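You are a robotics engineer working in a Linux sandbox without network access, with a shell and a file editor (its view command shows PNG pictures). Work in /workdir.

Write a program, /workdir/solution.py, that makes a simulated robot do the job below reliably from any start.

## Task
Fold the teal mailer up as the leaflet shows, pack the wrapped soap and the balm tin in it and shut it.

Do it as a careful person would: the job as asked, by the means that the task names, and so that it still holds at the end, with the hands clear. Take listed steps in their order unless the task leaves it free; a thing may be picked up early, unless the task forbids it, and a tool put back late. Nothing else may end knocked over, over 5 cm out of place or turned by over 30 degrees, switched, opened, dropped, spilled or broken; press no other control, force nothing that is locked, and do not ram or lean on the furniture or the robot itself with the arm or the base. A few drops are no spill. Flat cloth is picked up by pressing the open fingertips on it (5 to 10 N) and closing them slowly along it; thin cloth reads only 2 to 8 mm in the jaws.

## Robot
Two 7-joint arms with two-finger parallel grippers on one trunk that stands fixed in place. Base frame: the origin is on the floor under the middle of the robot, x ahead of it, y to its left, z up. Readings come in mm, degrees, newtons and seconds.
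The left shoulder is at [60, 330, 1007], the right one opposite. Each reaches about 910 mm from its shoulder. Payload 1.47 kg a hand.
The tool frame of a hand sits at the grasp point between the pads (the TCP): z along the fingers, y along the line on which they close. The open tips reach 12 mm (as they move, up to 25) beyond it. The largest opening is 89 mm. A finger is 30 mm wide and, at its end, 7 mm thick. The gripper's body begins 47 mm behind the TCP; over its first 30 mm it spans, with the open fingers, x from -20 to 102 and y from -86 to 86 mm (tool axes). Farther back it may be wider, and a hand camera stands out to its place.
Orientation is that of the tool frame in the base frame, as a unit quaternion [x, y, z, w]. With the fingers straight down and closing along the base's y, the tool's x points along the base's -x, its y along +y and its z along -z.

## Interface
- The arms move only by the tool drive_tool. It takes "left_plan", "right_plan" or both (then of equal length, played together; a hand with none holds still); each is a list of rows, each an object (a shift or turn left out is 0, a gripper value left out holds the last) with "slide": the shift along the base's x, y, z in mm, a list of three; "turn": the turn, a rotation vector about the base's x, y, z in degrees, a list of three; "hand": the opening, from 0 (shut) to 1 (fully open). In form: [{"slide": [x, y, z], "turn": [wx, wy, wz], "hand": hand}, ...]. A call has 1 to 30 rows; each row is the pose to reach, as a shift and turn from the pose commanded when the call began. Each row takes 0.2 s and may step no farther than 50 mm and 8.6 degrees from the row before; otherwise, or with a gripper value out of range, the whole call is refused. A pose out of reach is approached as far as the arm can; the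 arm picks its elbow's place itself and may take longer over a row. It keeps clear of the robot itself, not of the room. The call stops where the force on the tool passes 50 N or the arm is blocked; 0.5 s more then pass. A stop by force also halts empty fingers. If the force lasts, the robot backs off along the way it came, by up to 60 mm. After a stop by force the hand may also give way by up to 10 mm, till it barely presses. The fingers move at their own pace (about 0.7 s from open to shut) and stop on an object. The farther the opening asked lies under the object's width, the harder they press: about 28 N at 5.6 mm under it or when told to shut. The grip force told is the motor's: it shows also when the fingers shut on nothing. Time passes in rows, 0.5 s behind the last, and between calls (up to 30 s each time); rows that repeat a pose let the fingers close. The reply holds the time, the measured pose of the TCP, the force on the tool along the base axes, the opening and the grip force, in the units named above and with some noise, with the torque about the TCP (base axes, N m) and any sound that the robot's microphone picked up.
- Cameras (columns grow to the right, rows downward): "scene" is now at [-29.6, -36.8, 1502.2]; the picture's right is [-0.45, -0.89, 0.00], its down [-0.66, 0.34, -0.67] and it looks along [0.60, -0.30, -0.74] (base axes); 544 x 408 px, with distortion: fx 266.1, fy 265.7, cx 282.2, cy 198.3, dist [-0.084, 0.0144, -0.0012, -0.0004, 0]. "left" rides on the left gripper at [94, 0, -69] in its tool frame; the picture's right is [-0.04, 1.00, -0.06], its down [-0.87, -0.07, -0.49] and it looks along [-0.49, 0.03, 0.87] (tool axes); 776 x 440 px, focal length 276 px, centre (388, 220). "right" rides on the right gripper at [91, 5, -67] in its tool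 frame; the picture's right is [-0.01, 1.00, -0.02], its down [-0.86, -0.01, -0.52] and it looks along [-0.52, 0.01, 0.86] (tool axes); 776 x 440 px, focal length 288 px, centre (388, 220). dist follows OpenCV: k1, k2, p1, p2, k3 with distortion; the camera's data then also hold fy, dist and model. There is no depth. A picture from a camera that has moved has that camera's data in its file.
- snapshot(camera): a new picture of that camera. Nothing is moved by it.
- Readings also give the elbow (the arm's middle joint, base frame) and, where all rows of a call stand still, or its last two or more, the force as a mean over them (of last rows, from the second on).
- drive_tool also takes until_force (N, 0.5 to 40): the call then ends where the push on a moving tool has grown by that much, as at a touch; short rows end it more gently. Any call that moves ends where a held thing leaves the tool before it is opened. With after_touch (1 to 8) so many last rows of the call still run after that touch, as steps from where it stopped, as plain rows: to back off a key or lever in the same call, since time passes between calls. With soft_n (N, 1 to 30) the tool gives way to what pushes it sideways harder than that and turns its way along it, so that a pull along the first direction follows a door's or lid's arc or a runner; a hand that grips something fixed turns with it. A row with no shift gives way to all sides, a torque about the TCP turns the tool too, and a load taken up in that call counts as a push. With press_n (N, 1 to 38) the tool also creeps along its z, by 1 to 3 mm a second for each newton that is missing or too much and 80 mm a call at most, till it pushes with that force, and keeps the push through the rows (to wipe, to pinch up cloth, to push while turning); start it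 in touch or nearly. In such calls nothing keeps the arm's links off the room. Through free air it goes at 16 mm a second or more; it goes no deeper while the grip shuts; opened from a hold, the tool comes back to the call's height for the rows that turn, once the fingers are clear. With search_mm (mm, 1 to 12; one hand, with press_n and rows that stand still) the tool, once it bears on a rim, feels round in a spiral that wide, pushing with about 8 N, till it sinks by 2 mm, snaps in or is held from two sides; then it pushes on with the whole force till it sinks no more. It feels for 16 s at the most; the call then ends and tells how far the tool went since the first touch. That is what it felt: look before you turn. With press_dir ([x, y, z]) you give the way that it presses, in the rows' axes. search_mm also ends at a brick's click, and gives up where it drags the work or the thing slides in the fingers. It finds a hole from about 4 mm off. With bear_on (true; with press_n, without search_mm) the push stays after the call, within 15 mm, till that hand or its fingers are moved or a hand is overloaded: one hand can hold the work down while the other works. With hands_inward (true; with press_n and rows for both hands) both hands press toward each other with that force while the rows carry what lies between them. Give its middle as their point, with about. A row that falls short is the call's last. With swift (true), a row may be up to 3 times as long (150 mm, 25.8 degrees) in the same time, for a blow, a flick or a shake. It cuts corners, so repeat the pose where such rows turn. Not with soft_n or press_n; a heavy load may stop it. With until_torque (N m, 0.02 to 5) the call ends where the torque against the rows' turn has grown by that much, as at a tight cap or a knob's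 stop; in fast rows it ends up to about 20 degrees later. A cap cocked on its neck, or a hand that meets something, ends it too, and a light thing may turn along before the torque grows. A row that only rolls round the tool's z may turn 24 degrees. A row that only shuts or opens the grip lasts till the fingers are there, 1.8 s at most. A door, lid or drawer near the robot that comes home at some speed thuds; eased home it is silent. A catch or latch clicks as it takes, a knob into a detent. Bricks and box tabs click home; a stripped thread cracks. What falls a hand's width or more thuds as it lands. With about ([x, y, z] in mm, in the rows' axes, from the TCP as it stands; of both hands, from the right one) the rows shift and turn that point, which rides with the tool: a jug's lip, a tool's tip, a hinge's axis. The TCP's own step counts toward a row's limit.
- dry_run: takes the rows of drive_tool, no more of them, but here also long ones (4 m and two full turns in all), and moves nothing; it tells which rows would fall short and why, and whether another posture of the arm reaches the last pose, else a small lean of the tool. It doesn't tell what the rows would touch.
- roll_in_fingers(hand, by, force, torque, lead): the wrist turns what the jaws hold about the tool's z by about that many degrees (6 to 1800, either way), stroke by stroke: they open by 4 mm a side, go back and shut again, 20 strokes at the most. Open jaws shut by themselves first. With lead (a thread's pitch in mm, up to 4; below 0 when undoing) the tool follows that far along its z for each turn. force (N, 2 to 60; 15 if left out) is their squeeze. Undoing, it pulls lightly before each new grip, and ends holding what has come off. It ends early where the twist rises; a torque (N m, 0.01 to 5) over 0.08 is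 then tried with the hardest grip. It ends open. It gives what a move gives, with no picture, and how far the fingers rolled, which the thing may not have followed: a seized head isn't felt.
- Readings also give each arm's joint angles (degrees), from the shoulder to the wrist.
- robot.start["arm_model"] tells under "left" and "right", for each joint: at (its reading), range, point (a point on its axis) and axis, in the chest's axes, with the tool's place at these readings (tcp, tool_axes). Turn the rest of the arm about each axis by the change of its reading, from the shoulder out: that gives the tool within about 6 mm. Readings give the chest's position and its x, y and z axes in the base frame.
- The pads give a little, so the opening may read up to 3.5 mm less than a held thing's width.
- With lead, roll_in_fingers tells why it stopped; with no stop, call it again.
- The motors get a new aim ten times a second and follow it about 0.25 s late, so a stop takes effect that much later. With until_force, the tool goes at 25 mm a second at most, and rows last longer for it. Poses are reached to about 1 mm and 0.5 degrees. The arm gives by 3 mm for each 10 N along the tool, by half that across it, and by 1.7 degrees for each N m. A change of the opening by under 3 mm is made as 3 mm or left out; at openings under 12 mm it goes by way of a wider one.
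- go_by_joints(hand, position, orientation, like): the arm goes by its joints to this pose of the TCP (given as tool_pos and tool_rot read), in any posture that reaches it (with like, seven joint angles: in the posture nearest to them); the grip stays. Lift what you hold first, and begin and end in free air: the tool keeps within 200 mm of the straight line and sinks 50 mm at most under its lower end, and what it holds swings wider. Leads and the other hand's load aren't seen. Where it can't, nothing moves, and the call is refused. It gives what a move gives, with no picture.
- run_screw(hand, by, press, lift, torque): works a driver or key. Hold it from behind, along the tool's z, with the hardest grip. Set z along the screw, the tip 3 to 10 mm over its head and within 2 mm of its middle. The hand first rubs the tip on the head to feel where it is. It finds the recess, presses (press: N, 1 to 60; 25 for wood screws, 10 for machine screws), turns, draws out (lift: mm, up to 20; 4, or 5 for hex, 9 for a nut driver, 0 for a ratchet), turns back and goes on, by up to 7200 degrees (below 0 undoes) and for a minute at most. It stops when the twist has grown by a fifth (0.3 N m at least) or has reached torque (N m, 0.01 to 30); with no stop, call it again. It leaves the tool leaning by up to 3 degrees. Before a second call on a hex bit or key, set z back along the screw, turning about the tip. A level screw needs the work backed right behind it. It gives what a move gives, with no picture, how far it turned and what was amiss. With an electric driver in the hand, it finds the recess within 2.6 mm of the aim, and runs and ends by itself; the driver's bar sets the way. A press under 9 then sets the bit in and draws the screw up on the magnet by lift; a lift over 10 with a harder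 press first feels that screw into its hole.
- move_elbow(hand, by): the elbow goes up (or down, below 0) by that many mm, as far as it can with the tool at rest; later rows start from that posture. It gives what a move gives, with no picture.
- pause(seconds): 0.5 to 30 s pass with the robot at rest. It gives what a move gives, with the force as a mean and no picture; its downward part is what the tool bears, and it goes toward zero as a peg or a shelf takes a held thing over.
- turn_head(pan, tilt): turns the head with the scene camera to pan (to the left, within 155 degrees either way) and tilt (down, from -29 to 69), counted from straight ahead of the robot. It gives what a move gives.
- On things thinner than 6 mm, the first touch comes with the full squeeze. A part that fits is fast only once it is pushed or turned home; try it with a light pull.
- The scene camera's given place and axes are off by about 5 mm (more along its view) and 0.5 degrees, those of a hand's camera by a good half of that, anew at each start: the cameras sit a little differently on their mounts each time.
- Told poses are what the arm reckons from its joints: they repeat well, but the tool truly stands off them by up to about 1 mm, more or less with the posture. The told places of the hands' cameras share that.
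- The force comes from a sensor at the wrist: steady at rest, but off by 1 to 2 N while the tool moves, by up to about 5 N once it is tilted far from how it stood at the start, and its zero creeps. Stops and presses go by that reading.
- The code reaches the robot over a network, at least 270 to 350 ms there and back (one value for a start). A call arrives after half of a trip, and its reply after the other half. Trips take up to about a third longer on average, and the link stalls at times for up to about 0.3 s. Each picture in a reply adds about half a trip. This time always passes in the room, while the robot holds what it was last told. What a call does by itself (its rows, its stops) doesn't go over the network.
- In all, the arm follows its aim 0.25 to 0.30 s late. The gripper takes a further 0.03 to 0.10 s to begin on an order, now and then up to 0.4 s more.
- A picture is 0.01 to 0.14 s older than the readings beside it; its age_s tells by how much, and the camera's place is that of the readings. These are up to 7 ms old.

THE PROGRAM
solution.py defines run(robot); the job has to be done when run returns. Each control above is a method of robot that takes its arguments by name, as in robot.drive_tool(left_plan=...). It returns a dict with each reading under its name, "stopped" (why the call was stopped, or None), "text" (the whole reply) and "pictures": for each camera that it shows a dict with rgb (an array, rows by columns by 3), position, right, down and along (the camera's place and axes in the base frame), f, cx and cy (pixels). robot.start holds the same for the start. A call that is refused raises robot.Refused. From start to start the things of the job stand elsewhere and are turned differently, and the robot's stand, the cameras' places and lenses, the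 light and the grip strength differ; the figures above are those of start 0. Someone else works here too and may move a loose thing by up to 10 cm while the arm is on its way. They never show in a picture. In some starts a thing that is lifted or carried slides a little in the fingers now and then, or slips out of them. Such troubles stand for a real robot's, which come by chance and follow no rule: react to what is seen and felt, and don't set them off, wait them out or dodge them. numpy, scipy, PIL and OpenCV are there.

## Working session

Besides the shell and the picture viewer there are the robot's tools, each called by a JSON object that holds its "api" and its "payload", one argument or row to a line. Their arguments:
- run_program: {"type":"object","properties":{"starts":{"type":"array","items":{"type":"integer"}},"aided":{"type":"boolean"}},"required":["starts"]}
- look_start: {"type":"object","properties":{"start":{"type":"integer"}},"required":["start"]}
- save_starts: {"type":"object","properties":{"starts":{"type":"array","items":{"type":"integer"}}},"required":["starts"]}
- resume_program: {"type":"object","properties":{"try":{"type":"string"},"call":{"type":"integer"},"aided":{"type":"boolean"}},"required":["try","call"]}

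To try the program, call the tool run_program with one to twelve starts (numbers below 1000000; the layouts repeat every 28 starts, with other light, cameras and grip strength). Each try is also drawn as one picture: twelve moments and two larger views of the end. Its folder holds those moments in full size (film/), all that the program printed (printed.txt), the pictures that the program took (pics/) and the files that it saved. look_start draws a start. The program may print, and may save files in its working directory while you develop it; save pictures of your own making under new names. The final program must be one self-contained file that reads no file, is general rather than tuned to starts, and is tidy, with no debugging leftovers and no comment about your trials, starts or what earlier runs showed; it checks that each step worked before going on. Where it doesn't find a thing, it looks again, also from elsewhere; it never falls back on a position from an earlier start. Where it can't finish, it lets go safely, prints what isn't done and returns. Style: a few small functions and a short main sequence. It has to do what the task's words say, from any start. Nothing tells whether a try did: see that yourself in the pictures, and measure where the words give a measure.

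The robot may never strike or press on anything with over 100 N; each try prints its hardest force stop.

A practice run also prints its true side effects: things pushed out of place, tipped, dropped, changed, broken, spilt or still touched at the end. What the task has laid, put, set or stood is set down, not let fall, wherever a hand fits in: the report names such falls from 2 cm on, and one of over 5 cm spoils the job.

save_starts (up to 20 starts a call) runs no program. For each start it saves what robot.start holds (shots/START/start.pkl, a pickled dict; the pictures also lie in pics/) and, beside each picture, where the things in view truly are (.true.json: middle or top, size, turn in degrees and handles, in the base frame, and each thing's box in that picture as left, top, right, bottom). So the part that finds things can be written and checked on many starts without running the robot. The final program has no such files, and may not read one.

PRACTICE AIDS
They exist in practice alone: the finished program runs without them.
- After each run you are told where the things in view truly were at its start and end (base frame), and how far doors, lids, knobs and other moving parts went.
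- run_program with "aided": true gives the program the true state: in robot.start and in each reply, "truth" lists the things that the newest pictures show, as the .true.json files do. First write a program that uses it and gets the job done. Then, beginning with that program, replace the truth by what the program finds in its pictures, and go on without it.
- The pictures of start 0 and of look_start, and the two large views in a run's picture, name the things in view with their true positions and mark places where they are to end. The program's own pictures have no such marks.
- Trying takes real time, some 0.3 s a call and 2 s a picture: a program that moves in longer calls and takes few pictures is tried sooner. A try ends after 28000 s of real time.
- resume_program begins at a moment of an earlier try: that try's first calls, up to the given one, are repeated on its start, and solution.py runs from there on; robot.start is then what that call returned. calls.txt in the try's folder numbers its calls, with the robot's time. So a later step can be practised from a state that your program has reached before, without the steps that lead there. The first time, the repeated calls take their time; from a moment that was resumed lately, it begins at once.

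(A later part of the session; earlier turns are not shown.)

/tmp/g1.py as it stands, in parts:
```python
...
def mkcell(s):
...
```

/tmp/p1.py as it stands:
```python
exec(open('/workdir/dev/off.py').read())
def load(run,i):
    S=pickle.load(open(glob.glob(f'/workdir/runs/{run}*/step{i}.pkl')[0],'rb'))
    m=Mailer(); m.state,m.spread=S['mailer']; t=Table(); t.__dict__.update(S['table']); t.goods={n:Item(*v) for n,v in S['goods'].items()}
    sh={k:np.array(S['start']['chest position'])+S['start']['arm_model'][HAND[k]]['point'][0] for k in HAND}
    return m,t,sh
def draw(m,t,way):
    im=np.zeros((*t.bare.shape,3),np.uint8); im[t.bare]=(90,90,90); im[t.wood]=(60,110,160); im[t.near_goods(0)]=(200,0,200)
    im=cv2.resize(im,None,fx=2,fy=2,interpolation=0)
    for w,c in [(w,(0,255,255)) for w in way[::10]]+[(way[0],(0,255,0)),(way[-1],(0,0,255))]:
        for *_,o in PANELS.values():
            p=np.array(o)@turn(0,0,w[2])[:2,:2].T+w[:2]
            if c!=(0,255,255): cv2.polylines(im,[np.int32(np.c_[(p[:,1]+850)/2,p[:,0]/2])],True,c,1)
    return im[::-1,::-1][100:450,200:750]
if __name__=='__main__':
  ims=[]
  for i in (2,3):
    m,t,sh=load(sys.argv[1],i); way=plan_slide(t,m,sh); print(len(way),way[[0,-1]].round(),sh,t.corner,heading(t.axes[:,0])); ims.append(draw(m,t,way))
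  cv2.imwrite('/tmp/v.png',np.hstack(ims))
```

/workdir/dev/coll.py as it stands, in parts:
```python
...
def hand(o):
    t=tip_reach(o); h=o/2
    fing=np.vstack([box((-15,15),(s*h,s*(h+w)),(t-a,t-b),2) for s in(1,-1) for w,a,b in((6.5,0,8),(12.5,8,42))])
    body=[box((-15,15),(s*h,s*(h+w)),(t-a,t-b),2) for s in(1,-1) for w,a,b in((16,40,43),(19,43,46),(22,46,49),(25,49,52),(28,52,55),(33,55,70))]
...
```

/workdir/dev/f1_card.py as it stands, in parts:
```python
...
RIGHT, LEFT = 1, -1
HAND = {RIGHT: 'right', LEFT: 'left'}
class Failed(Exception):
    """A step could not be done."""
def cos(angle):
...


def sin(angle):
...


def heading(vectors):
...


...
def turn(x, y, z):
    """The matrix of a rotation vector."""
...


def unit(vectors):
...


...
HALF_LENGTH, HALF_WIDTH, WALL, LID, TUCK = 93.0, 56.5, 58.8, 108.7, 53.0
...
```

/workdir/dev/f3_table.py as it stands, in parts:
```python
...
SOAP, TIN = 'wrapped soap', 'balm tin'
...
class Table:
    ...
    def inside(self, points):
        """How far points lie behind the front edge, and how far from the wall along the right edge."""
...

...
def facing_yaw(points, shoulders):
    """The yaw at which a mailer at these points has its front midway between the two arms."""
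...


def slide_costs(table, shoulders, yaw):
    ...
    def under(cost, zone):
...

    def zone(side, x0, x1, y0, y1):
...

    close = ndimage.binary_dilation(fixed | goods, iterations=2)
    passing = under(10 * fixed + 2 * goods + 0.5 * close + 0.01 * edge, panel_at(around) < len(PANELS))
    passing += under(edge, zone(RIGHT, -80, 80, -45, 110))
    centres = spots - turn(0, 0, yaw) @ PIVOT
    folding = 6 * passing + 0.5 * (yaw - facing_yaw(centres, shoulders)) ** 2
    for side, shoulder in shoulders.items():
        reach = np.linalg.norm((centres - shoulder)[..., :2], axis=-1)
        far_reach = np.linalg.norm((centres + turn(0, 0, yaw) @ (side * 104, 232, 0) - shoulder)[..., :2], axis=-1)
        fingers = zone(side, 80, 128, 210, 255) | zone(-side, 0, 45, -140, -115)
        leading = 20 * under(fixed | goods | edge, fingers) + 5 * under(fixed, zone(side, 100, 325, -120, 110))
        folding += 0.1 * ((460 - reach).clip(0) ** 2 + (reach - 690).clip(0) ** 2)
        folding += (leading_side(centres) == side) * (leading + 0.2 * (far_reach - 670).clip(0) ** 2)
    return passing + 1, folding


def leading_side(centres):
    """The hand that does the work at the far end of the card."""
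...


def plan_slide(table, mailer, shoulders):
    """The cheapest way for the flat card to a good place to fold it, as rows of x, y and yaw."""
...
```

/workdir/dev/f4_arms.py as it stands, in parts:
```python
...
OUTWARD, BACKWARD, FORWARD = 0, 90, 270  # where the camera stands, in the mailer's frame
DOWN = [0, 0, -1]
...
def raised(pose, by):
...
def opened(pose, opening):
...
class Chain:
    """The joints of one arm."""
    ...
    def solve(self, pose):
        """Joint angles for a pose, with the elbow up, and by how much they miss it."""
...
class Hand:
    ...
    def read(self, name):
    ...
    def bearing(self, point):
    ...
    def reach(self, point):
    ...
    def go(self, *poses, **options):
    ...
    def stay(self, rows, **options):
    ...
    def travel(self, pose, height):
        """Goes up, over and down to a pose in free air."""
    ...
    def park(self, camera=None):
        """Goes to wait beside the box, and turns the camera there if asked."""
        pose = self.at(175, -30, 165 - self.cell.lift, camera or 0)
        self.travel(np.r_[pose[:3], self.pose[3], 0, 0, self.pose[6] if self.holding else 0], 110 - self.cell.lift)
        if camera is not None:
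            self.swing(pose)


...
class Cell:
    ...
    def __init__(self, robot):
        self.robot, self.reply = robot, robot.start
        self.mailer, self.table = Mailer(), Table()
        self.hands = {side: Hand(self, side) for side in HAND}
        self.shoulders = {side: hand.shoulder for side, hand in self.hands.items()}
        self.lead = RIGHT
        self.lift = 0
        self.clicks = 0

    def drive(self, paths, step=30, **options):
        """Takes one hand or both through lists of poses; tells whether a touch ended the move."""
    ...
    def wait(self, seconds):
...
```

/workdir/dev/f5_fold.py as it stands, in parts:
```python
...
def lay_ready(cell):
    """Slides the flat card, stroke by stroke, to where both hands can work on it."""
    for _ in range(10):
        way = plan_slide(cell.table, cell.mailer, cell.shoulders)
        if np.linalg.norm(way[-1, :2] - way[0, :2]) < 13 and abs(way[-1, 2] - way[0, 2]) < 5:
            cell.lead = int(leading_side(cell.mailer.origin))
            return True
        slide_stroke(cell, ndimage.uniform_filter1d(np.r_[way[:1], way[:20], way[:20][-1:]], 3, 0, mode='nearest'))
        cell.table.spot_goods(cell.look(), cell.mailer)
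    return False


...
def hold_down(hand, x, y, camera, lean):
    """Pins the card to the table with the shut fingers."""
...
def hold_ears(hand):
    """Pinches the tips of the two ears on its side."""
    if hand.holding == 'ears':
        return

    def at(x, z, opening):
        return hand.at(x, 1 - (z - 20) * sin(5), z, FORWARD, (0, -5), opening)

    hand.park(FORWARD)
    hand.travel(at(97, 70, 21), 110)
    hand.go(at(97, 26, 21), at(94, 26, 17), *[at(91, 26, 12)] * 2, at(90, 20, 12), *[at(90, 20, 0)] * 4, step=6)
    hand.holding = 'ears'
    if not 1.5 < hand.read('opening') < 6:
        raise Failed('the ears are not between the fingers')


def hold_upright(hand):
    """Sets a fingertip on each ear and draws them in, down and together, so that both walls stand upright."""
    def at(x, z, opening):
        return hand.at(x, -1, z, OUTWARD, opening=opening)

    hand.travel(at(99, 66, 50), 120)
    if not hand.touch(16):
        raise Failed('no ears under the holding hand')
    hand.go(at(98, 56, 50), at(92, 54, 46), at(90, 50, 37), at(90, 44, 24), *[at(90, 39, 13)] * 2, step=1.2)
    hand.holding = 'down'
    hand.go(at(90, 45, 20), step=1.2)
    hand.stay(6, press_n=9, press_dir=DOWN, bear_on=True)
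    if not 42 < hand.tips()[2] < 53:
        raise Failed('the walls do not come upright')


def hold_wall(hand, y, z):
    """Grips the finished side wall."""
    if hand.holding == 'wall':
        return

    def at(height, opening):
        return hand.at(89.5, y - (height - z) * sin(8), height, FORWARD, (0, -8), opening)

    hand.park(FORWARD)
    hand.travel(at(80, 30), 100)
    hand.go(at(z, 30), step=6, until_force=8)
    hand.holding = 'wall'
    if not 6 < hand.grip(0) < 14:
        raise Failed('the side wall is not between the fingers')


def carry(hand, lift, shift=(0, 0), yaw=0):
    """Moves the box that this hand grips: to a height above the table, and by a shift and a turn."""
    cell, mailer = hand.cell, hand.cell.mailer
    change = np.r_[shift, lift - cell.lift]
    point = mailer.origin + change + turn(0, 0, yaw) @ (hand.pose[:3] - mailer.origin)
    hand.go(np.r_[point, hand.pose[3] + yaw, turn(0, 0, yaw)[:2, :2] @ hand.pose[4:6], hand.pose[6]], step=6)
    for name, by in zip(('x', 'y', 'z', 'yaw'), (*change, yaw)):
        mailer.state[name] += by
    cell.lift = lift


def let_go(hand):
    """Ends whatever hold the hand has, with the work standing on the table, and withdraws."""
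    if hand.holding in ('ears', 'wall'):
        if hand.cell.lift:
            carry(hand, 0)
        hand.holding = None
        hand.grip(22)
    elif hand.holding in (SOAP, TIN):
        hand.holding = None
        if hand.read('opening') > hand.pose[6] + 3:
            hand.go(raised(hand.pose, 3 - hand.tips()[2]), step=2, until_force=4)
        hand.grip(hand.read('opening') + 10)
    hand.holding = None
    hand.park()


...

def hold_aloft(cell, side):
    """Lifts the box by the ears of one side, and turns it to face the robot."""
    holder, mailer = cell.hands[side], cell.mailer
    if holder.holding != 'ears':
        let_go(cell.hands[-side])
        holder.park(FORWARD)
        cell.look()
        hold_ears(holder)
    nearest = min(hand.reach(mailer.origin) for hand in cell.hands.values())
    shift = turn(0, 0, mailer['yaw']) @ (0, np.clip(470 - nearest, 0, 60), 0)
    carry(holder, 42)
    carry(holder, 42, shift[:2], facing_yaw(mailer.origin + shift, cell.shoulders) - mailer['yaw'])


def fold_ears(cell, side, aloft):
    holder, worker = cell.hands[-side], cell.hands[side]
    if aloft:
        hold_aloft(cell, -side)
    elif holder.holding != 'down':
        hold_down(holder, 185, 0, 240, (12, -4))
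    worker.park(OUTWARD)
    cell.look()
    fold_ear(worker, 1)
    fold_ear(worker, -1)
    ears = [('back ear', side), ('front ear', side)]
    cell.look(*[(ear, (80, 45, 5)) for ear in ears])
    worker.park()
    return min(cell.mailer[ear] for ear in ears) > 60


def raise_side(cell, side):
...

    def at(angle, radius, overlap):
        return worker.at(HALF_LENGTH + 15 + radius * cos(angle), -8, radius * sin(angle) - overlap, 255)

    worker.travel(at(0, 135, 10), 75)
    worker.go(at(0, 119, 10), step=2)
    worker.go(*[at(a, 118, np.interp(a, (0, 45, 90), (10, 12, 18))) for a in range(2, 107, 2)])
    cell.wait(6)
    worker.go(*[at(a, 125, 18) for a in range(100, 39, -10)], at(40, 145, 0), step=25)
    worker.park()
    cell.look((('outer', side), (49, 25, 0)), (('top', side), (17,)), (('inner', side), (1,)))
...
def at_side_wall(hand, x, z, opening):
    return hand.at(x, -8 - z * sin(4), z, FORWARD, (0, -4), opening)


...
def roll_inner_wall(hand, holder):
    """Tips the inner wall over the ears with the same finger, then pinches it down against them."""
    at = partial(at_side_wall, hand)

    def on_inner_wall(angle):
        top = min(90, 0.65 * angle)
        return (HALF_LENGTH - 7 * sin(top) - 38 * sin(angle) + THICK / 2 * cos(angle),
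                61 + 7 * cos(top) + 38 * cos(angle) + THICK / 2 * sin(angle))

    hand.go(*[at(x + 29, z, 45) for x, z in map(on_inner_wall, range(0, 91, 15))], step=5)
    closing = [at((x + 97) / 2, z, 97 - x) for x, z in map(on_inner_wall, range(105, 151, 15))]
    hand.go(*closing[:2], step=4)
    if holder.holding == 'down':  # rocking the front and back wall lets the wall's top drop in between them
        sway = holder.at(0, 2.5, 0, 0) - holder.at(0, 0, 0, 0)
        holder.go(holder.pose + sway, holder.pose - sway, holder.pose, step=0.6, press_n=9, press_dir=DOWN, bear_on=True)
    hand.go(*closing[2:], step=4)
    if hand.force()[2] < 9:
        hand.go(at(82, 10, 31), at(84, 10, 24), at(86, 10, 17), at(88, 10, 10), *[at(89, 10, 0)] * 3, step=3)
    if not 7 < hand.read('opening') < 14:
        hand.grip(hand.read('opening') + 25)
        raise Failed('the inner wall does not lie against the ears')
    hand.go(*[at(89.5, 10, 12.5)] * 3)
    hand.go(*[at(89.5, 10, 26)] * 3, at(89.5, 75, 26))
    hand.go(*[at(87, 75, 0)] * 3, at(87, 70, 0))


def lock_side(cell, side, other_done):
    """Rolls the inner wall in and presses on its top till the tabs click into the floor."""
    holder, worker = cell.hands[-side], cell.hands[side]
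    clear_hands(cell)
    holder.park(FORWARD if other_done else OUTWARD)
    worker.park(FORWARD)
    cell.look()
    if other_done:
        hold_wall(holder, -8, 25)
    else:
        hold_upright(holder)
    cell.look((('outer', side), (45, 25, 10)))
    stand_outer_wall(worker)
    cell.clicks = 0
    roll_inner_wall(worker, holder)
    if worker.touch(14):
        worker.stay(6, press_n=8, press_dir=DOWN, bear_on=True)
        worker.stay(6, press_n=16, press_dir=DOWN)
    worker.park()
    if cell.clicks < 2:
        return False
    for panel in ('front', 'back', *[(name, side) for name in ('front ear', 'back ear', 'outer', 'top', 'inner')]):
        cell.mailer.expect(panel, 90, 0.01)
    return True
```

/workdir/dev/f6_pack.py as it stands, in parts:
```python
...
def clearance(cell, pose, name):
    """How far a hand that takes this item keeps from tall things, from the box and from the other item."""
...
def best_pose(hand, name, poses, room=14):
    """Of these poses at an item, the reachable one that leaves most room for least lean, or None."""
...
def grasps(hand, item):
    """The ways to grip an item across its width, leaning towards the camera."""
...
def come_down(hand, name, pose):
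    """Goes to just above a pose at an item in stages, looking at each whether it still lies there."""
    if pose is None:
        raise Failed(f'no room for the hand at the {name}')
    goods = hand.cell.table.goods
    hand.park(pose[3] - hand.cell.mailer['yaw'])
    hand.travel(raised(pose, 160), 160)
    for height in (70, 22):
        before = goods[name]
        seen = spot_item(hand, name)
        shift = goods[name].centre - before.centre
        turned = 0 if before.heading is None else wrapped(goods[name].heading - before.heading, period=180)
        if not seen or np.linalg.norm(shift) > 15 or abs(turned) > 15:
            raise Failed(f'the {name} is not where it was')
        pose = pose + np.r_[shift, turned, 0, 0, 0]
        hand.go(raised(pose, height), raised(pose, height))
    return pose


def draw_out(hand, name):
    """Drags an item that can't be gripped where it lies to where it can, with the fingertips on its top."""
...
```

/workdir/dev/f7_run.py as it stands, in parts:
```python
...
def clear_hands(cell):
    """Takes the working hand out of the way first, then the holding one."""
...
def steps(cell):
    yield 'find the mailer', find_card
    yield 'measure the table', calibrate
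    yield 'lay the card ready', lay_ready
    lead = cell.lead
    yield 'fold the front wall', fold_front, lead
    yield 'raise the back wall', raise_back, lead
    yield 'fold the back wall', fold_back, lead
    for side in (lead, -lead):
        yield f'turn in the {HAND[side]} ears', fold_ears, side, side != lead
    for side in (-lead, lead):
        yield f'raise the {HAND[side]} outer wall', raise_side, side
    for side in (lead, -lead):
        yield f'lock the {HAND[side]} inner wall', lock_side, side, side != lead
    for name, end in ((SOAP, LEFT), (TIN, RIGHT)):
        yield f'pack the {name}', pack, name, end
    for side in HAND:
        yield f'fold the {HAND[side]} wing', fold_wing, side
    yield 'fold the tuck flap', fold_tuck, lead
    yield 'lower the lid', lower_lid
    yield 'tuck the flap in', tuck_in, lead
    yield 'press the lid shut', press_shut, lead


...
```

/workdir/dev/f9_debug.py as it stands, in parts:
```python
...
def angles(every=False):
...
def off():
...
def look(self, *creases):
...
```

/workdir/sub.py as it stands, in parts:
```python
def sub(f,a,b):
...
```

View /workdir/runs/080_start15/film.png

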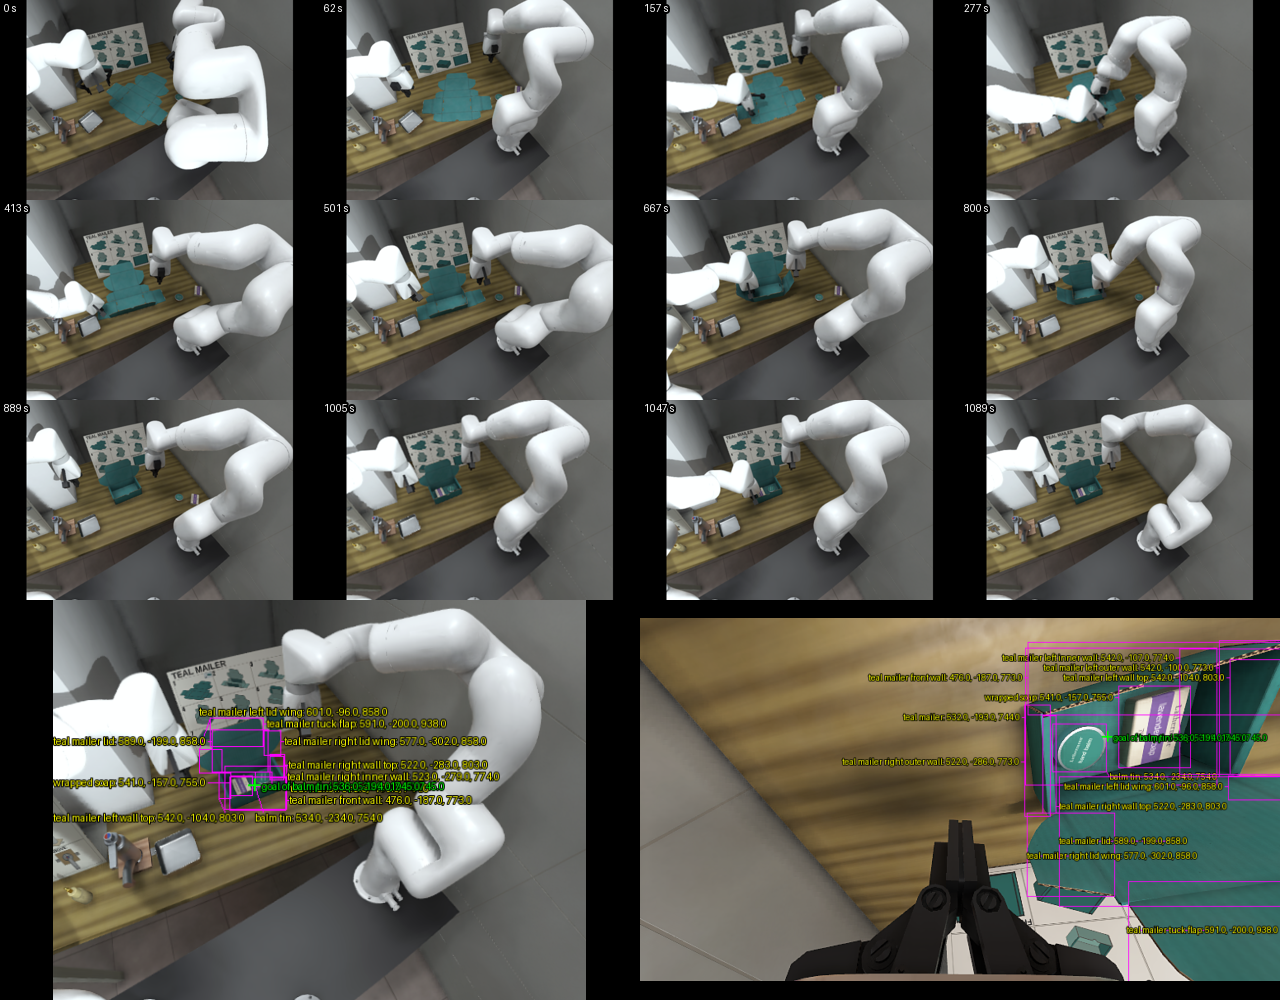

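```bash
cd /workdir && cat /tmp/g2.py; cat sub.py
python3 - <<'E'
from sub import sub
sub('f4', """        pose = self.at(175, -30, 165 - self.cell.lift, camera or 0)
""", """        pose = self.at(175, -30, 165 - self.cell.lift, min(camera or 0, 258))
""")
sub('f4', """        self.lead = RIGHT
        self.lift = 0
""", """        self.lead = RIGHT  # the side of the hand that is nearer to the work
        self.station = None  # the x, y and yaw at which both hands work best on the box
        self.lift = 0
""")
sub('f5', """            cell.lead = int(leading_side(cell.mailer.origin))
            return True
""", """            cell.lead = int(leading_side(cell.mailer.origin))
            farther = np.clip(480 - cell.hands[cell.lead].reach(cell.mailer.origin), 0, 70)
            place = cell.mailer.origin + turn(0, 0, cell.mailer['yaw']) @ (0, farther, 0)
            cell.station = (*place[:2], facing_yaw(place, cell.shoulders))
            return True
""")
s=open('dev/f5_fold.py').read()
old=s[s.index('def carry('):s.index('def let_go(')]
sub('f5', old, '''def lift_box(hand, height):
    hand.go(raised(hand.pose, height - hand.cell.lift), step=6)
    hand.cell.mailer.state['z'] += height - hand.cell.lift
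    hand.cell.lift = height


def square_up(cell):
    """Brings the box, which one hand grips, to its station; the other hand keeps beside it."""
    mailer, (x, y, yaw) = cell.mailer, cell.station
    shift, angle = np.array([x, y, mailer['z']]) - mailer.origin, yaw - mailer['yaw']
    spin = turn(0, 0, angle)

    def along(pose):
        return np.r_[mailer.origin + shift + spin @ (pose[:3] - mailer.origin), pose[3] + angle, spin[:2, :2] @ pose[4:6], pose[6]]

    if np.linalg.norm(shift) > 15 or abs(angle) > 3:
        cell.drive({hand: [along(hand.pose)] for hand in cell.hands.values()}, step=6)
        mailer.state.update(x=x, y=y, yaw=yaw)


''')
sub('f5', "            carry(hand, 0)\n", "            lift_box(hand, 0)\n")
old=s[s.index('def hold_aloft('):s.index('def fold_ears(')]
sub('f5', old, '''def hold_aloft(cell, side):
    """Lifts the box by the ears of one side."""
    holder = cell.hands[side]
    if holder.holding != 'ears':
        clear_hands(cell)
        holder.park(FORWARD)
        cell.look()
        hold_ears(holder)
        lift_box(holder, 42)
        square_up(cell)


''')
sub('f5', """    elif holder.holding != 'down':
        hold_down(holder, 185, 0, 240, (12, -4))
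    worker.park(OUTWARD)""", """    else:
        clear_hands(cell)
        hold_down(holder, 185, 0, 240, (12, -4))
    worker.park(OUTWARD)""")
sub('f5', '''    """Pinches the tips of the two ears on its side."""
    if hand.holding == 'ears':
        return

    def at''', '''    """Pinches the tips of the two ears on its side."""
    def at''')
sub('f5', """    hand.park(FORWARD)
    hand.travel(at(97, 70, 21), 110)""", """    hand.travel(at(97, 70, 21), 110)""")
sub('f5', '''    """Grips the finished side wall."""
    if hand.holding == 'wall':
        return

    def at''', '''    """Grips the finished side wall."""
    def at''')
sub('f5', """        raise Failed('the side wall is not between the fingers')
""", """        raise Failed('the side wall is not between the fingers')
    square_up(hand.cell)
""")
sub('f5', """    def at(angle, radius, overlap):
        return worker.at(HALF_LENGTH + 15 + radius * cos(angle), -8, radius * sin(angle) - overlap, 255)

    worker.travel(at(0, 135, 10), 75)
    worker.go(at(0, 119, 10), step=2)
    worker.go(*[at(a, 118, np.interp(a, (0, 45, 90), (10, 12, 18))) for a in range(2, 107, 2)])
    cell.wait(6)
    worker.go(*[at(a, 125, 18) for a in range(100, 39, -10)], at(40, 145, 0), step=25)
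""", """    def at(angle, radius):
        return worker.at(HALF_LENGTH + 15 + radius * cos(angle), -8, radius * sin(angle) - np.interp(angle, (0, 30), (11, 19)), 250)

    worker.travel(at(0, 135), 75)
    worker.go(at(0, 119), step=2)
    worker.go(*[at(a, 118) for a in range(2, 107, 2)])
    cell.wait(6)
    worker.go(*[at(a, 125) for a in range(100, 39, -10)], at(45, 158), step=25)
""")
sub('f5', "    return hand.at(x, -8 - z * sin(4), z, FORWARD, (0, -4), opening)", "    return hand.at(x, -8 - z * sin(4), z, FORWARD - max(0, x - 125) / 8, (0, -4), opening)")
sub('f5', """    if holder.holding == 'down':  # rocking the front and back wall lets the wall's top drop in between them
        sway = holder.at(0, 2.5, 0, 0) - holder.at(0, 0, 0, 0)
        holder.go(holder.pose + sway, holder.pose - sway, holder.pose, step=0.6, press_n=9, press_dir=DOWN, bear_on=True)
""", """    rock_walls(holder, 21)
""")
sub('f5', """def hold_wall(hand, y, z):""", '''def rock_walls(hand, opening):
    """Rocks the walls that a hand holds upright, so that the top of a side wall drops in between them."""
    if hand.holding == 'down':
        pose, sway = opened(hand.pose, opening), hand.at(0, 2.5, 0, 0) - hand.at(0, 0, 0, 0)
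        hand.go(pose, pose + sway, pose - sway, pose, step=0.6, press_n=9, press_dir=DOWN, bear_on=True)


def hold_wall(hand, y, z):''')
sub('f5', "    hand.go(at(90, 45, 20), step=1.2)", "    hand.go(at(90, 45, 21), step=1.2)")
sub('f5', """        worker.stay(6, press_n=8, press_dir=DOWN, bear_on=True)
""", """        worker.stay(6, press_n=7, press_dir=DOWN, bear_on=True)
        for opening in (25, 29):
            if cell.clicks < 2:
                rock_walls(holder, opening)
""")
sub('f7', """    for side in (lead, -lead):
        yield f'turn in the {HAND[side]} ears', fold_ears, side, side != lead
    for side in (-lead, lead):
""", """    for side in (-lead, lead):
        yield f'turn in the {HAND[side]} ears', fold_ears, side, side == lead
    for side in (lead, -lead):
""")
sub('f3', "fingers = zone(side, 80, 128, 210, 255) | zone(-side, 0, 45, -140, -115)", "fingers = zone(side, 80, 128, 210, 255) | zone(-side, 0, 45, -140, -115)\n        beside = zone(side, 100, 325, -120, 110) | zone(-side, 140, 180, -105, 105)")
sub('f3', "5 * under(fixed, zone(side, 100, 325, -120, 110))", "5 * under(fixed, beside)")
sub('f6', "    hand.park(pose[3] - hand.cell.mailer['yaw'])\n", "    hand.park(pose[3] - hand.bearing(pose[:3]) + hand.bearing(hand.pose[:3]) - hand.cell.mailer['yaw'])\n")
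E
```

```text
exec(open('/tmp/g1.py').read().split("if __name__")[0])
def come_down(h,n,p): raise Failed('NONE' if p is None else f"draw way{heading(p[4:6]):.0f} lean{np.hypot(*p[4:6]):.0f} c{clearance(c,p,n):.0f} q={h.chain.solve(p)[0].round()}")
for s in (2,3,15,21,27):
    c,T,views=mkcell(s); out=[]; G=dict(c.table.goods)
    for v in views:
        for n in G:
            for it in find_labels(v,c.mailer,n):
                d=np.linalg.norm(it.centre-G[n].centre)
                if d>10: out.append(f'FP {v.camera} {n[-4:]} {it.centre[:2].round()}')
    c.table.goods={}; c.table.spot_goods(views,c.mailer)
    out+=[f"{n[-4:]} "+(f"{np.linalg.norm(c.table.goods[n].centre-G[n].centre):.0f}/{c.table.goods[n].width-G[n].width:.0f}" if n in c.table.goods else 'MISS') for n in G]
    c.table.goods=G
    if s in (2,3,10,15,19,21,27):
        way=plan_slide(c.table,c.mailer,c.shoulders); c.mailer.state.update(zip(('x','y','yaw'),way[-1]))
        c.table.big=cKDTree([[9999,9999]]); h=c.hands[RIGHT]
        for n in (SOAP,TIN):
            if best_pose(h,n,grasps(h,G[n])) is None:
                t=time.time()
                try: draw_out(h,n)
                except Failed as e: out.append(f'{n} {e} {time.time()-t:.1f}s')
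            del G[n]
    print(s,*out,flush=True)
exec(open('/tmp/p1.py').read().split("if __name__")[0])
m,t,sh=load('076_start19',13); v=pic(sorted(glob.glob('/workdir/runs/076_start19/pics/*right.png'))[-1]); print([m.local(i.centre).round() for n in (SOAP,TIN) for i in find_labels(v,m,n)])
def sub(f,a,b):
    f='/workdir/dev/'+f; import glob; f=glob.glob(f+'*')[0]
    s=open(f).read(); assert s.count(a)==1,(f,a,s.count(a)); open(f,'w').write(s.replace(a,b))
```

```bash
cd /workdir && python3 - <<'E'
from sub import sub
sub('f5', "radius * sin(angle) - np.interp(angle, (0, 30), (11, 19)), 250)", "radius * sin(angle) - 19, 250)")
sub('f5', "lift_box(holder, 42)", "lift_box(holder, 52)")
sub('f4', "165 - self.cell.lift", "172 - self.cell.lift")
sub('f6', '''def best_pose(hand, name, poses, room=14):
    """Of these poses at an item, the reachable one that leaves most room for least lean, or None."""
''', '''def best_pose(hand, name, poses, room=14, pull=0):
    """Of these poses at an item, the reachable one that leaves most room for least lean, or None."""
''')
sub('f6', """        if gaps[index] > room and all(hand.chain.solve(raised(poses[index], by))[1] < 3 for by in (0, 160)):
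            return poses[index]
""", """        pose = poses[index]
        ends = [pose + np.r_[by * unit(pose[4:6]), up, 0, 0, 0, 0] for by in {0, pull} for up in (0, 160)]
        if gaps[index] > room and all(map(hand.chain.at_ease, ends)):
            return pose
""")
sub('f6', "(10, 25, 40))])", "(10, 20, 30, 40))], pull=distance + 15)")
sub('f4', """        return joints, 300 * np.linalg.norm(miss)
""", '''        return joints, 300 * np.linalg.norm(miss)

    def at_ease(self, pose):
        """Whether the arm reaches a pose without folding up, swinging its elbow out or straightening its wrist."""
        joints, miss = self.solve(pose)
        return miss < 3 and abs(joints[2]) < 20 and joints[3] < 172 and joints[5] > 12
''')
E
cat > /tmp/g3.py <<'E'
exec(open('/tmp/g1.py').read().split("if __name__")[0])
def come_down(h,n,p):
    global P; P=p
    raise Failed('NONE' if p is None else f"draw way{heading(p[4:6]):.0f} lean{np.hypot(*p[4:6]):.0f} c{clearance(c,p,n):.0f} q={h.chain.solve(p)[0].round()[2:]}")
for s in map(int,sys.argv[1:]) if sys.argv[1:] else range(28):
    c,T,views=mkcell(s); out=[]; G=c.table.goods
    way=plan_slide(c.table,c.mailer,c.shoulders); c.mailer.state.update(zip(('x','y','yaw'),way[-1]))
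    lead=int(leading_side(c.mailer.origin)); r=c.hands[lead].reach(c.mailer.origin)
    place = c.mailer.origin + turn(0, 0, c.mailer['yaw']) @ (0, np.clip(480-r,0,70), 0); c.mailer.state.update(x=place[0],y=place[1],yaw=facing_yaw(place,c.shoulders))
    c.table.big=cKDTree([[9999,9999]]); h=c.hands[RIGHT]
    for n in (SOAP,TIN):
        p=best_pose(h,n,grasps(h,G[n])); d=f'| {n[-4:]} r{h.reach(G[n].centre):.0f} w{c.table.inside(G[n].centre)[1]:.0f}'
        if p is None:
            try: draw_out(h,n)
            except Failed as e: out.append(f'{d} {e}')
        else: out.append(f'{d} c{clearance(c,p,n):.0f}')
        del G[n]
    print(s,way[-1].round().astype(int),f'r{r:.0f}',*out,flush=True)
E
python3 /tmp/g3.py
```

```text
0 [ 541 -169 -105] r508 | soap r644 w161 c92 |  tin r429 w82 c42
1 [ 530  -82 -102] r531 | soap r632 w103 c40 |  tin r360 w251 c45
2 [ 530 -171 -105] r496 | soap r547 w68 draw way100 lean10 c34 q=[ -3. 114. -14.  36. -11.] |  tin r658 w94 c55
3 [573  94 -63] r565 | soap r617 w83 c22 |  tin r844 w97 NONE
4 [436  -7 -91] r495 | soap r438 w118 c52 |  tin r295 w209 c40
5 [ 494 -107 -101] r488 | soap r408 w122 c30 |  tin r481 w41 c26
6 [ 489 -221 -121] r443 | soap r394 w99 draw way0 lean10 c36 q=[   1.  136.   -7.   42. -110.] |  tin r555 w84 c45
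7 [428 -60 -95] r456 | soap r483 w211 c28 |  tin r436 w95 c56
8 [ 501 -214 -112] r456 | soap r540 w86 c47 |  tin r464 w63 c37
9 [ 458 -102  -99] r458 | soap r543 w169 c45 |  tin r443 w191 c45
10 [ 475  -88 -101] r481 | soap r492 w79 c19 |  tin r467 w175 c38
11 [413  -9 -89] r477 | soap r632 w241 c88 |  tin r588 w63 c27
12 [ 513 -184 -105] r476 | soap r465 w113 c65 |  tin r613 w52 c35
13 [ 460 -191 -117] r424 | soap r428 w147 c74 |  tin r573 w96 c51
14 [ 502 -193 -107] r463 | soap r583 w98 c27 |  tin r319 w112 c51
15 [ 448 -176 -105] r418 | soap r352 w40 draw way20 lean40 c21 q=[  -2.  132.  -34.   63. -117.] |  tin r280 w188 c108
16 [ 492 -179 -104] r458 | soap r415 w97 c28 |  tin r483 w151 c49
17 [ 494 -186 -107] r457 | soap r424 w111 c57 |  tin r476 w197 c55
18 [ 514 -187 -107] r476 | soap r385 w94 c26 |  tin r537 w175 c37
19 [ 504 -209 -107] r460 | soap r503 w77 draw way120 lean10 c34 q=[ -2. 130. -13.  23. -45.] |  tin r622 w77 c39
20 [ 463 -144 -106] r444 | soap r356 w81 c16 |  tin r450 w118 c53
21 [594 127 -58] r571 | soap r797 w66 NONE |  tin r603 w161 c31
22 [406 -60 -94] r439 | soap r472 w122 c51 |  tin r366 w78 c30
23 [ 488 -110  -81] r481 | soap r358 w249 c81 |  tin r442 w123 c80
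24 [ 507 -133 -100] r488 | soap r551 w123 c77 |  tin r674 w57 c40
25 [ 430 -112 -114] r429 | soap r284 w132 c64 |  tin r370 w211 c29
26 [422 -95 -97] r432 | soap r416 w101 c62 |  tin r288 w81 c33
27 [557 141 -69] r532 | soap r616 w95 c56 |  tin r810 w127 draw way-160 lean30 c60 q=[  1.  62.  -5.  24. -84.]
```

```bash
cd /workdir && grep -E '^#(32[4-9]|33[0-9]|34[0-7]) ' runs/080_start3/log.txt | sed 's/ F\[[^]]*\]//' | cut -c1-120; cat > /tmp/g4.py <<'E'
exec(open('/tmp/g3.py').read().split("for s in")[0])
_e=Chain.at_ease
def ae(s,p):
    r=_e(s,p); j,m=s.solve(p)
    if not r and m<3: print('   ',p.round(),j.round(),round(m,1))
    return r
Chain.at_ease=ae
exec("for s in"+open('/tmp/g3.py').read().split("for s in")[1])
E
python3 /tmp/g4.py 3 21 | awk 'NR%2==1 || /soap/' | head -40
```

```text
#324 777s park/travel:655 r[175.5,-30.3,164.6] o0 q[22,17,4,103,-2,61,-160]  D[1,0,0] 0
#325 780s park/swing:662 r[175.7,-29.8,165.3] o0 q[25,17,1,103,0,61,-84]  D[1,0,0] 0
#326 783s come_down/travel:655 r[158.8,271.0,178.6] o0 q[20,52,1,62,-3,26,-88]  D[1,0,0] 0
#328 786s draw_out/come_down:1251 r[158.8,274.2,88.5] o0 q[20,61,1,62,-4,17,-87]  D[1,0,0] 0
#330 788s draw_out/come_down:1251 r[158.4,274.4,41.5] o0 q[20,67,1,60,-4,14,-86]  D[1,0,0] 0
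#331 793s draw_out/touch:644 r[158.0,274.5,21.3] o0 q[20,69,1,58,-5,13,-86]  D[1,0,0] 0
#332 797s pack/draw_out:1274 r[171.1,212.4,21.2] o0 q[20,56,0,86,-6,-2,-84]  D[1,0,0] 0
#333 799s draw_out/rise:647 r[171.8,210.1,154.5] o0 q[18,40,3,88,-7,12,-84]  D[1,0,0] 0
#334 802s park/travel:655 r[175.3,-29.7,164.8] o0 q[18,17,8,103,-2,61,-83]  D[1,0,0] 0
#338 807s park/travel:655 r[175.1,-29.9,165.1] o0 q[19,17,8,103,-3,60,-82]  D[0,0,0] 0
#339 813s park/swing:662 r[175.7,-30.1,164.9] o0 q[30,16,-4,103,2,60,165]  D[0,0,0] 0
#340 816s come_down/travel:655 r[170.6,208.4,167.4] o73 q[19,55,-1,49,9,58,155]  D[0,0,0] 0
#342 818s pick_up/come_down:1251 r[170.7,209.1,77.7] o73 q[19,59,-1,56,10,47,153]  D[0,0,0] 0
#344 820s pick_up/come_down:1251 r[172.1,208.3,28.7] o73 q[19,63,0,57,11,42,152]  D[0,0,0] 0
#345 823s pack/pick_up:1281 r[171.3,208.2,7.1] o73 q[19,65,0,56,11,40,152]  D[0,0,0] 0
#346 824s pick_up/grip:639 r[171.3,207.7,8.5] o58 q[19,64,0,58,12,40,151]  D[0,0,0] 0
#347 826s set_down/rise:647 r[171.2,208.8,110.7] o46 q[20,55,-2,56,11,50,153]  D[0,0,0] 0
    [751. -70. 759. 110. -38. -14.   0.] [ 21.  48.  -2.  98.  -9.  -7. -80.] 0.0
3 [573  94 -63] r565 | soap r617 w83 c22 |  tin r844 w97 NONE
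    [710. -92. 755. 110. -28. -10.   0.] [ 18.  42.   2. 104.  -8.   4. -84.] 0.0
21 [594 127 -58] r571 | soap r797 w66 NONE |  tin r603 w161 c31
```

```bash
cd /workdir && python3 - <<'E'
from sub import sub
sub('f4', "swinging its elbow out or straightening its wrist", "swinging its elbow out or twisting its forearm")
sub('f4', "and joints[5] > 12", "and abs(joints[4]) < 50")
sub('f9', "'|', angles(), off())", "'|', angles(bool(creases) and creases[0][1] == (45, 25, 10)), off())")
E
python3 /tmp/g3.py 2 3 6 15 19 21 27 25 26 20; python3 mk.py strict=0
```

```text
2 [ 530 -171 -105] r496 | soap r547 w68 draw way100 lean10 c34 q=[ -3. 114. -14.  36. -11.] |  tin r658 w94 c55
3 [573  94 -63] r565 | soap r617 w83 c22 |  tin r844 w97 draw way-160 lean40 c35 q=[  2.  59.  -6.  13. -86.]
6 [ 489 -221 -121] r443 | soap r394 w99 c43 |  tin r555 w84 c45
15 [ 448 -176 -105] r418 | soap r352 w40 draw way20 lean40 c21 q=[  -2.  132.  -34.   63. -117.] |  tin r280 w188 c108
19 [ 504 -209 -107] r460 | soap r503 w77 c14 |  tin r622 w77 c39
21 [594 127 -58] r571 | soap r797 w66 draw way-160 lean30 c21 q=[  2.  68.  -4.  21. -88.] |  tin r603 w161 c31
27 [557 141 -69] r532 | soap r616 w95 c56 |  tin r810 w127 draw way-160 lean30 c60 q=[  1.  62.  -5.  24. -84.]
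25 [ 430 -112 -114] r429 | soap r284 w132 c64 |  tin r370 w211 c38
26 [422 -95 -97] r432 | soap r416 w101 c62 |  tin r288 w81 c33
20 [ 463 -144 -106] r444 | soap r356 w81 c16 |  tin r450 w118 c53
1599 lines
```

{"api": "run_program", "payload": {
  "starts": [13,15,0,4,6,21,25,26],
  "aided": true
}}

```text
start 13: the program ran to its end; ended at 577 s after 245 calls; force stops 0; side effects: none; picture: runs/081_start13/film.png
truly, at the start (base frame, mm): teal mailer middle [489.0, -284.0, 735.0], turned 19.0 degrees; wrapped soap middle [454.0, -496.0, 743.0], turned -10.0 degrees; teal mailer inside top [488.0, -280.0, 736.0], turned 19.0 degrees; balm tin middle [591.0, -544.0, 742.0], turned -35.0 degrees; teal mailer tuck flap middle [409.0, -46.0, 735.0], turned to -0.0 degrees (shut 90.0, open 0.0); scrap tin middle [381.0, 55.0, 747.0], turned -86.0 degrees; teal mailer right lid wing middle [533.0, -89.0, 735.0], turned to 0.0 degrees (shut 90.0, open 0.0); teal mailer lid middle [435.0, -122.0, 735.0], turned to -0.0 degrees (shut 90.0, open 0.0); knurled top nut middle [425.0, 255.0, 870.0], turned -90.0 degrees; chrome handle middle [392.0, 255.0, 853.0], turned -90.0 degrees; teal mailer right back ear middle [571.0, -167.0, 735.0], turned to 0.0 degrees (shut 90.0, open 0.0); teal mailer back wall middle [462.0, -202.0, 735.0], turned to -0.0 degrees (shut 90.0, open 0.0); teal mailer left lid wing middle [336.0, -155.0, 735.0], turned to 0.0 degrees (shut 90.0, open 0.0); chrome dome middle [425.0, 255.0, 826.0], turned -90.0 degrees; teal mailer left front ear middle [407.0, -401.0, 735.0], turned to -0.0 degrees (shut 90.0, open 0.0); teal mailer left back ear middle [353.0, -240.0, 735.0], turned to 0.0 degrees (shut 90.0,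 open 0.0)
truly, at the end (base frame, mm): teal mailer middle [487.0, -207.0, 735.0], turned -113.0 degrees; wrapped soap middle [454.0, -498.0, 743.0], turned -7.0 degrees; teal mailer inside top [490.0, -208.0, 736.0], turned -113.0 degrees; balm tin middle [591.0, -544.0, 742.0], turned -35.0 degrees; teal mailer left lid wing middle [598.0, -141.0, 848.0], turned to 0.0 degrees (shut 90.0, open 0.0); teal mailer right lid wing middle [516.0, -332.0, 848.0], turned to 1.4 degrees (shut 90.0, open 0.0); teal mailer left front ear middle [487.0, -97.0, 768.0], turned to 63.2 degrees (shut 90.0, open 0.0); teal mailer right front ear middle [382.0, -287.0, 762.0], turned to -0.9 degrees (shut 90.0, open 0.0); teal mailer left back ear middle [563.0, -129.0, 766.0], turned to 61.6 degrees (shut 90.0, open 0.0); teal mailer left inner wall middle [560.0, -34.0, 735.0], turned to 0.7 degrees (shut 90.0, open 0.0); teal mailer right inner wall middle [413.0, -380.0, 735.0], turned to 0.1 degrees (shut 90.0, open 0.0); teal mailer left wall top middle [548.0, -63.0, 735.0], turned to 0.5 degrees (shut 90.0, open 0.0); teal mailer right wall top middle [425.0, -350.0, 735.0], turned to -0.2 degrees (shut 90.0, open 0.0); teal mailer right back ear middle [499.0, -337.0, 762.0], turned to -1.0 degrees (shut 90.0, open 0.0); teal mailer left outer wall middle [535.0, -93.0, 735.0], turned to 0.0 degrees (shut 90.0, open 0.0); teal mailer right outer wall middle [438.0, -320.0, 735.0], turned to 0.1 degrees (shut 90.0, open 0.0)
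truly, parts that move: teal mailer tuck flap turns from 90 (shut) to 0 (open) degrees: -0 at the start, -0 to -0 on the way, 0 at the end; teal mailer right lid wing turns from 90 (shut) to 0 (open) degrees: 0 at the start, -1.1 to 14.5 on the way, 1.4 at the end; teal mailer lid turns from 90 (shut) to 0 (open) degrees: -0 at the start, -0 to 14.2 on the way, 0.7 at the end; teal mailer right back ear turns from 90 (shut) to 0 (open) degrees: 0 at the start, -5.1 to 0.1 on the way, -1 at the end; teal mailer back wall turns from 90 (shut) to 0 (open) degrees: -0 at the start, -0 to 91.3 on the way, 79.4 at the end; teal mailer left lid wing turns from 90 (shut) to 0 (open) degrees: 0 at the start, 0 to 0 on the way, 0 at the end; teal mailer left front ear turns from 90 (shut) to 0 (open) degrees: -0 at the start, -7.1 to 136.9 on the way, 63.2 at the end; teal mailer left back ear turns from 90 (shut) to 0 (open) degrees: 0 at the start, -5.1 to 134.5 on the way, 61.6 at the end
  !#23 slide_stroke/rise:653 stopped in row 3 (right hand): the held thing left the tool; the commanded pose is now the measured one
  !#37 slide_stroke/rise:653 stopped in row 3 (right hand): the held thing left the tool; the commanded pose is now the measured one
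  !#79 slide_stroke/rise:653 stopped in row 3 (left hand): the held thing left the tool; the commanded pose is now the measured one
  !#183 fold_ears/hold_down:878 right hand out of reach,approached as far as the arm can: row 6 (row 6: joint 7 at its end (1 is at the shoulder); short by 0.0 mm and 0.0 degrees)
  !#214 hold_aloft/square_up:947 stopped in row 10 (left hand): the held thing left the tool; the commanded pose is now the measured one
7 fold_ears: stopped in row 10 (left hand): the held thing left the tool; the commanded pose is now the measured one
7 fold_ears: the ears are not between the fingers
7 fold_ears: the ears are not between the fingers
END 7 #245 bw=79 fw=74 lbe=62 lfe=63 D[-2,1,1] 0

start 15: the program ran to its end; ended at 1284 s after 584 calls; force stops 0; side effects: none; picture: runs/081_start15/film.png
truly, at the start (base frame, mm): teal mailer middle [439.0, -208.0, 744.0], turned -157.0 degrees; wrapped soap middle [281.0, -604.0, 752.0], turned -46.0 degrees; teal mailer inside top [440.0, -211.0, 745.0], turned -157.0 degrees; balm tin middle [309.0, -459.0, 751.0], turned 39.0 degrees; teal mailer left front ear middle [512.0, -85.0, 744.0], turned to -0.0 degrees (shut 90.0, open 0.0); teal mailer front wall middle [406.0, -128.0, 744.0], turned to 0.0 degrees (shut 90.0, open 0.0); scrap tin middle [449.0, 83.0, 756.0], turned -74.0 degrees; teal mailer left outer wall middle [552.0, -160.0, 744.0], turned to -0.0 degrees (shut 90.0, open 0.0); teal mailer left wall top middle [582.0, -148.0, 744.0], turned to 0.0 degrees (shut 90.0, open 0.0); teal mailer left inner wall middle [612.0, -135.0, 744.0], turned to 0.0 degrees (shut 90.0, open 0.0); knurled top nut middle [490.0, 230.0, 879.0], turned -99.0 degrees; chrome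 handle middle [458.0, 234.0, 862.0], turned -99.0 degrees; teal mailer right front ear middle [300.0, -174.0, 744.0], turned to -0.0 degrees (shut 90.0, open 0.0); chrome dome middle [490.0, 230.0, 836.0], turned -99.0 degrees; teal mailer right lid wing middle [409.0, -406.0, 744.0], turned to 0.0 degrees (shut 90.0, open 0.0); teal mailer right back ear middle [365.0, -330.0, 744.0], turned to 0.0 degrees (shut 90.0, open 0.0)
truly, at the end (base frame, mm): teal mailer right wall top middle [501.0, -279.0, 803.0], turned to 89.9 degrees (shut 90.0, open 0.0); teal mailer left wall top middle [557.0, -108.0, 803.0], turned to 88.9 degrees (shut 90.0, open 0.0); teal mailer right outer wall middle [500.0, -282.0, 773.0], turned to 89.5 degrees (shut 90.0, open 0.0); teal mailer right lid wing middle [505.0, -272.0, 779.0], turned to 89.0 degrees (shut 90.0, open 0.0); teal mailer left outer wall middle [558.0, -104.0, 773.0], turned to 89.5 degrees (shut 90.0, open 0.0); teal mailer left lid wing middle [555.0, -115.0, 779.0], turned to 89.0 degrees (shut 90.0, open 0.0); teal mailer left inner wall middle [556.0, -111.0, 774.0], turned to 90.4 degrees (shut 90.0, open 0.0); teal mailer lid middle [530.0, -194.0, 800.0], turned to 91.5 degrees (shut 90.0, open 0.0); teal mailer front wall middle [475.0, -176.0, 773.0], turned to 89.5 degrees (shut 90.0, open 0.0); scrap tin middle [429.0, 102.0, 756.0], turned -92.0 degrees; teal mailer back wall middle [582.0, -211.0, 773.0], turned to 90.9 degrees (shut 90.0, open 0.0); knurled top nut middle [490.0, 230.0, 879.0], turned -99.0 degrees; chrome handle middle [458.0, 234.0, 862.0], turned -99.0 degrees; chrome dome middle [490.0, 230.0, 836.0], turned -99.0 degrees; leaflet middle [824.0, -298.0, 875.0], turned -100.0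 degrees; worn cartridge middle [443.0, 388.0, 789.0], turned -59.0 degrees
truly, parts that move: teal mailer left front ear turns from 90 (shut) to 0 (open) degrees: -0 at the start, -6.9 to 136.4 on the way, 89.5 at the end; teal mailer front wall turns from 90 (shut) to 0 (open) degrees: 0 at the start, 0 to 138.1 on the way, 89.5 at the end; teal mailer left outer wall turns from 90 (shut) to 0 (open) degrees: -0 at the start, -0.5 to 94.4 on the way, 89.5 at the end; teal mailer left wall top turns from 90 (shut) to 0 (open) degrees: 0 at the start, -0.3 to 99.1 on the way, 88.9 at the end; teal mailer left inner wall turns from 90 (shut) to 0 (open) degrees: 0 at the start, 0 to 108.6 on the way, 90.4 at the end; teal mailer right front ear turns from 90 (shut) to 0 (open) degrees: -0 at the start, -6.9 to 132.9 on the way, 89.5 at the end; teal mailer right lid wing turns from 90 (shut) to 0 (open) degrees: 0 at the start, -2.8 to 130 on the way, 89 at the end; teal mailer right back ear turns from 90 (shut) to 0 (open) degrees: 0 at the start, -5.4 to 129.2 on the way, 89.5 at the end
  !#37 slide_stroke/rise:653 stopped in row 3 (left hand): the held thing left the tool; the commanded pose is now the measured one
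  !#51 slide_stroke/rise:653 stopped in row 3 (left hand): the held thing left the tool; the commanded pose is now the measured one
  !#65 slide_stroke/rise:653 stopped in row 3 (left hand): the held thing left the tool; the commanded pose is now the measured one
  !#79 slide_stroke/rise:653 stopped in row 3 (left hand): the held thing left the tool; the commanded pose is now the measured one
  !#93 slide_stroke/rise:653 stopped in row 3 (left hand): the held thing left the tool; the commanded pose is now the measured one
  !#107 slide_stroke/rise:653 stopped in row 3 (left hand): the held thing left the tool; the commanded pose is now the measured one
  !#121 slide_stroke/rise:653 stopped in row 3 (left hand): the held thing left the tool; the commanded pose is now the measured one
  !#211 fold_ears/hold_down:878 right hand out of reach,approached as far as the arm can: row 1 (row 1: joint 7 at its end (1 is at the shoulder); short by 0.0 mm and 0.0 degrees)
  !#212 fold_ears/hold_down:879 right hand out of reach,approached as far as the arm can: row 1 (row 1: joint 7 at its end (1 is at the shoulder); short by 0.0 mm and 0.0 degrees)
CHECK FAILED 6 turn in the left ears #230 bw=80 fw=81 D[2,-1,0] 1
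  !#568 checked/tuck_in:1437 stopped in row 27 (right hand): the held thing left the tool; the commanded pose is now the measured one
END ALL #584 bw=91 fw=90 lbe=90 lfe=90 liw=90 llw=89 low=90 lwt=89 l=92 rbe=90 rfe=90 riw=89 rlw=89 row=90 rwt=90 tf=88 D[1,-1,0] -0

start 0: the program ran to its end; ended at 815 s after 317 calls; force stops 0; side effects: none; picture: runs/081_start0/film.png
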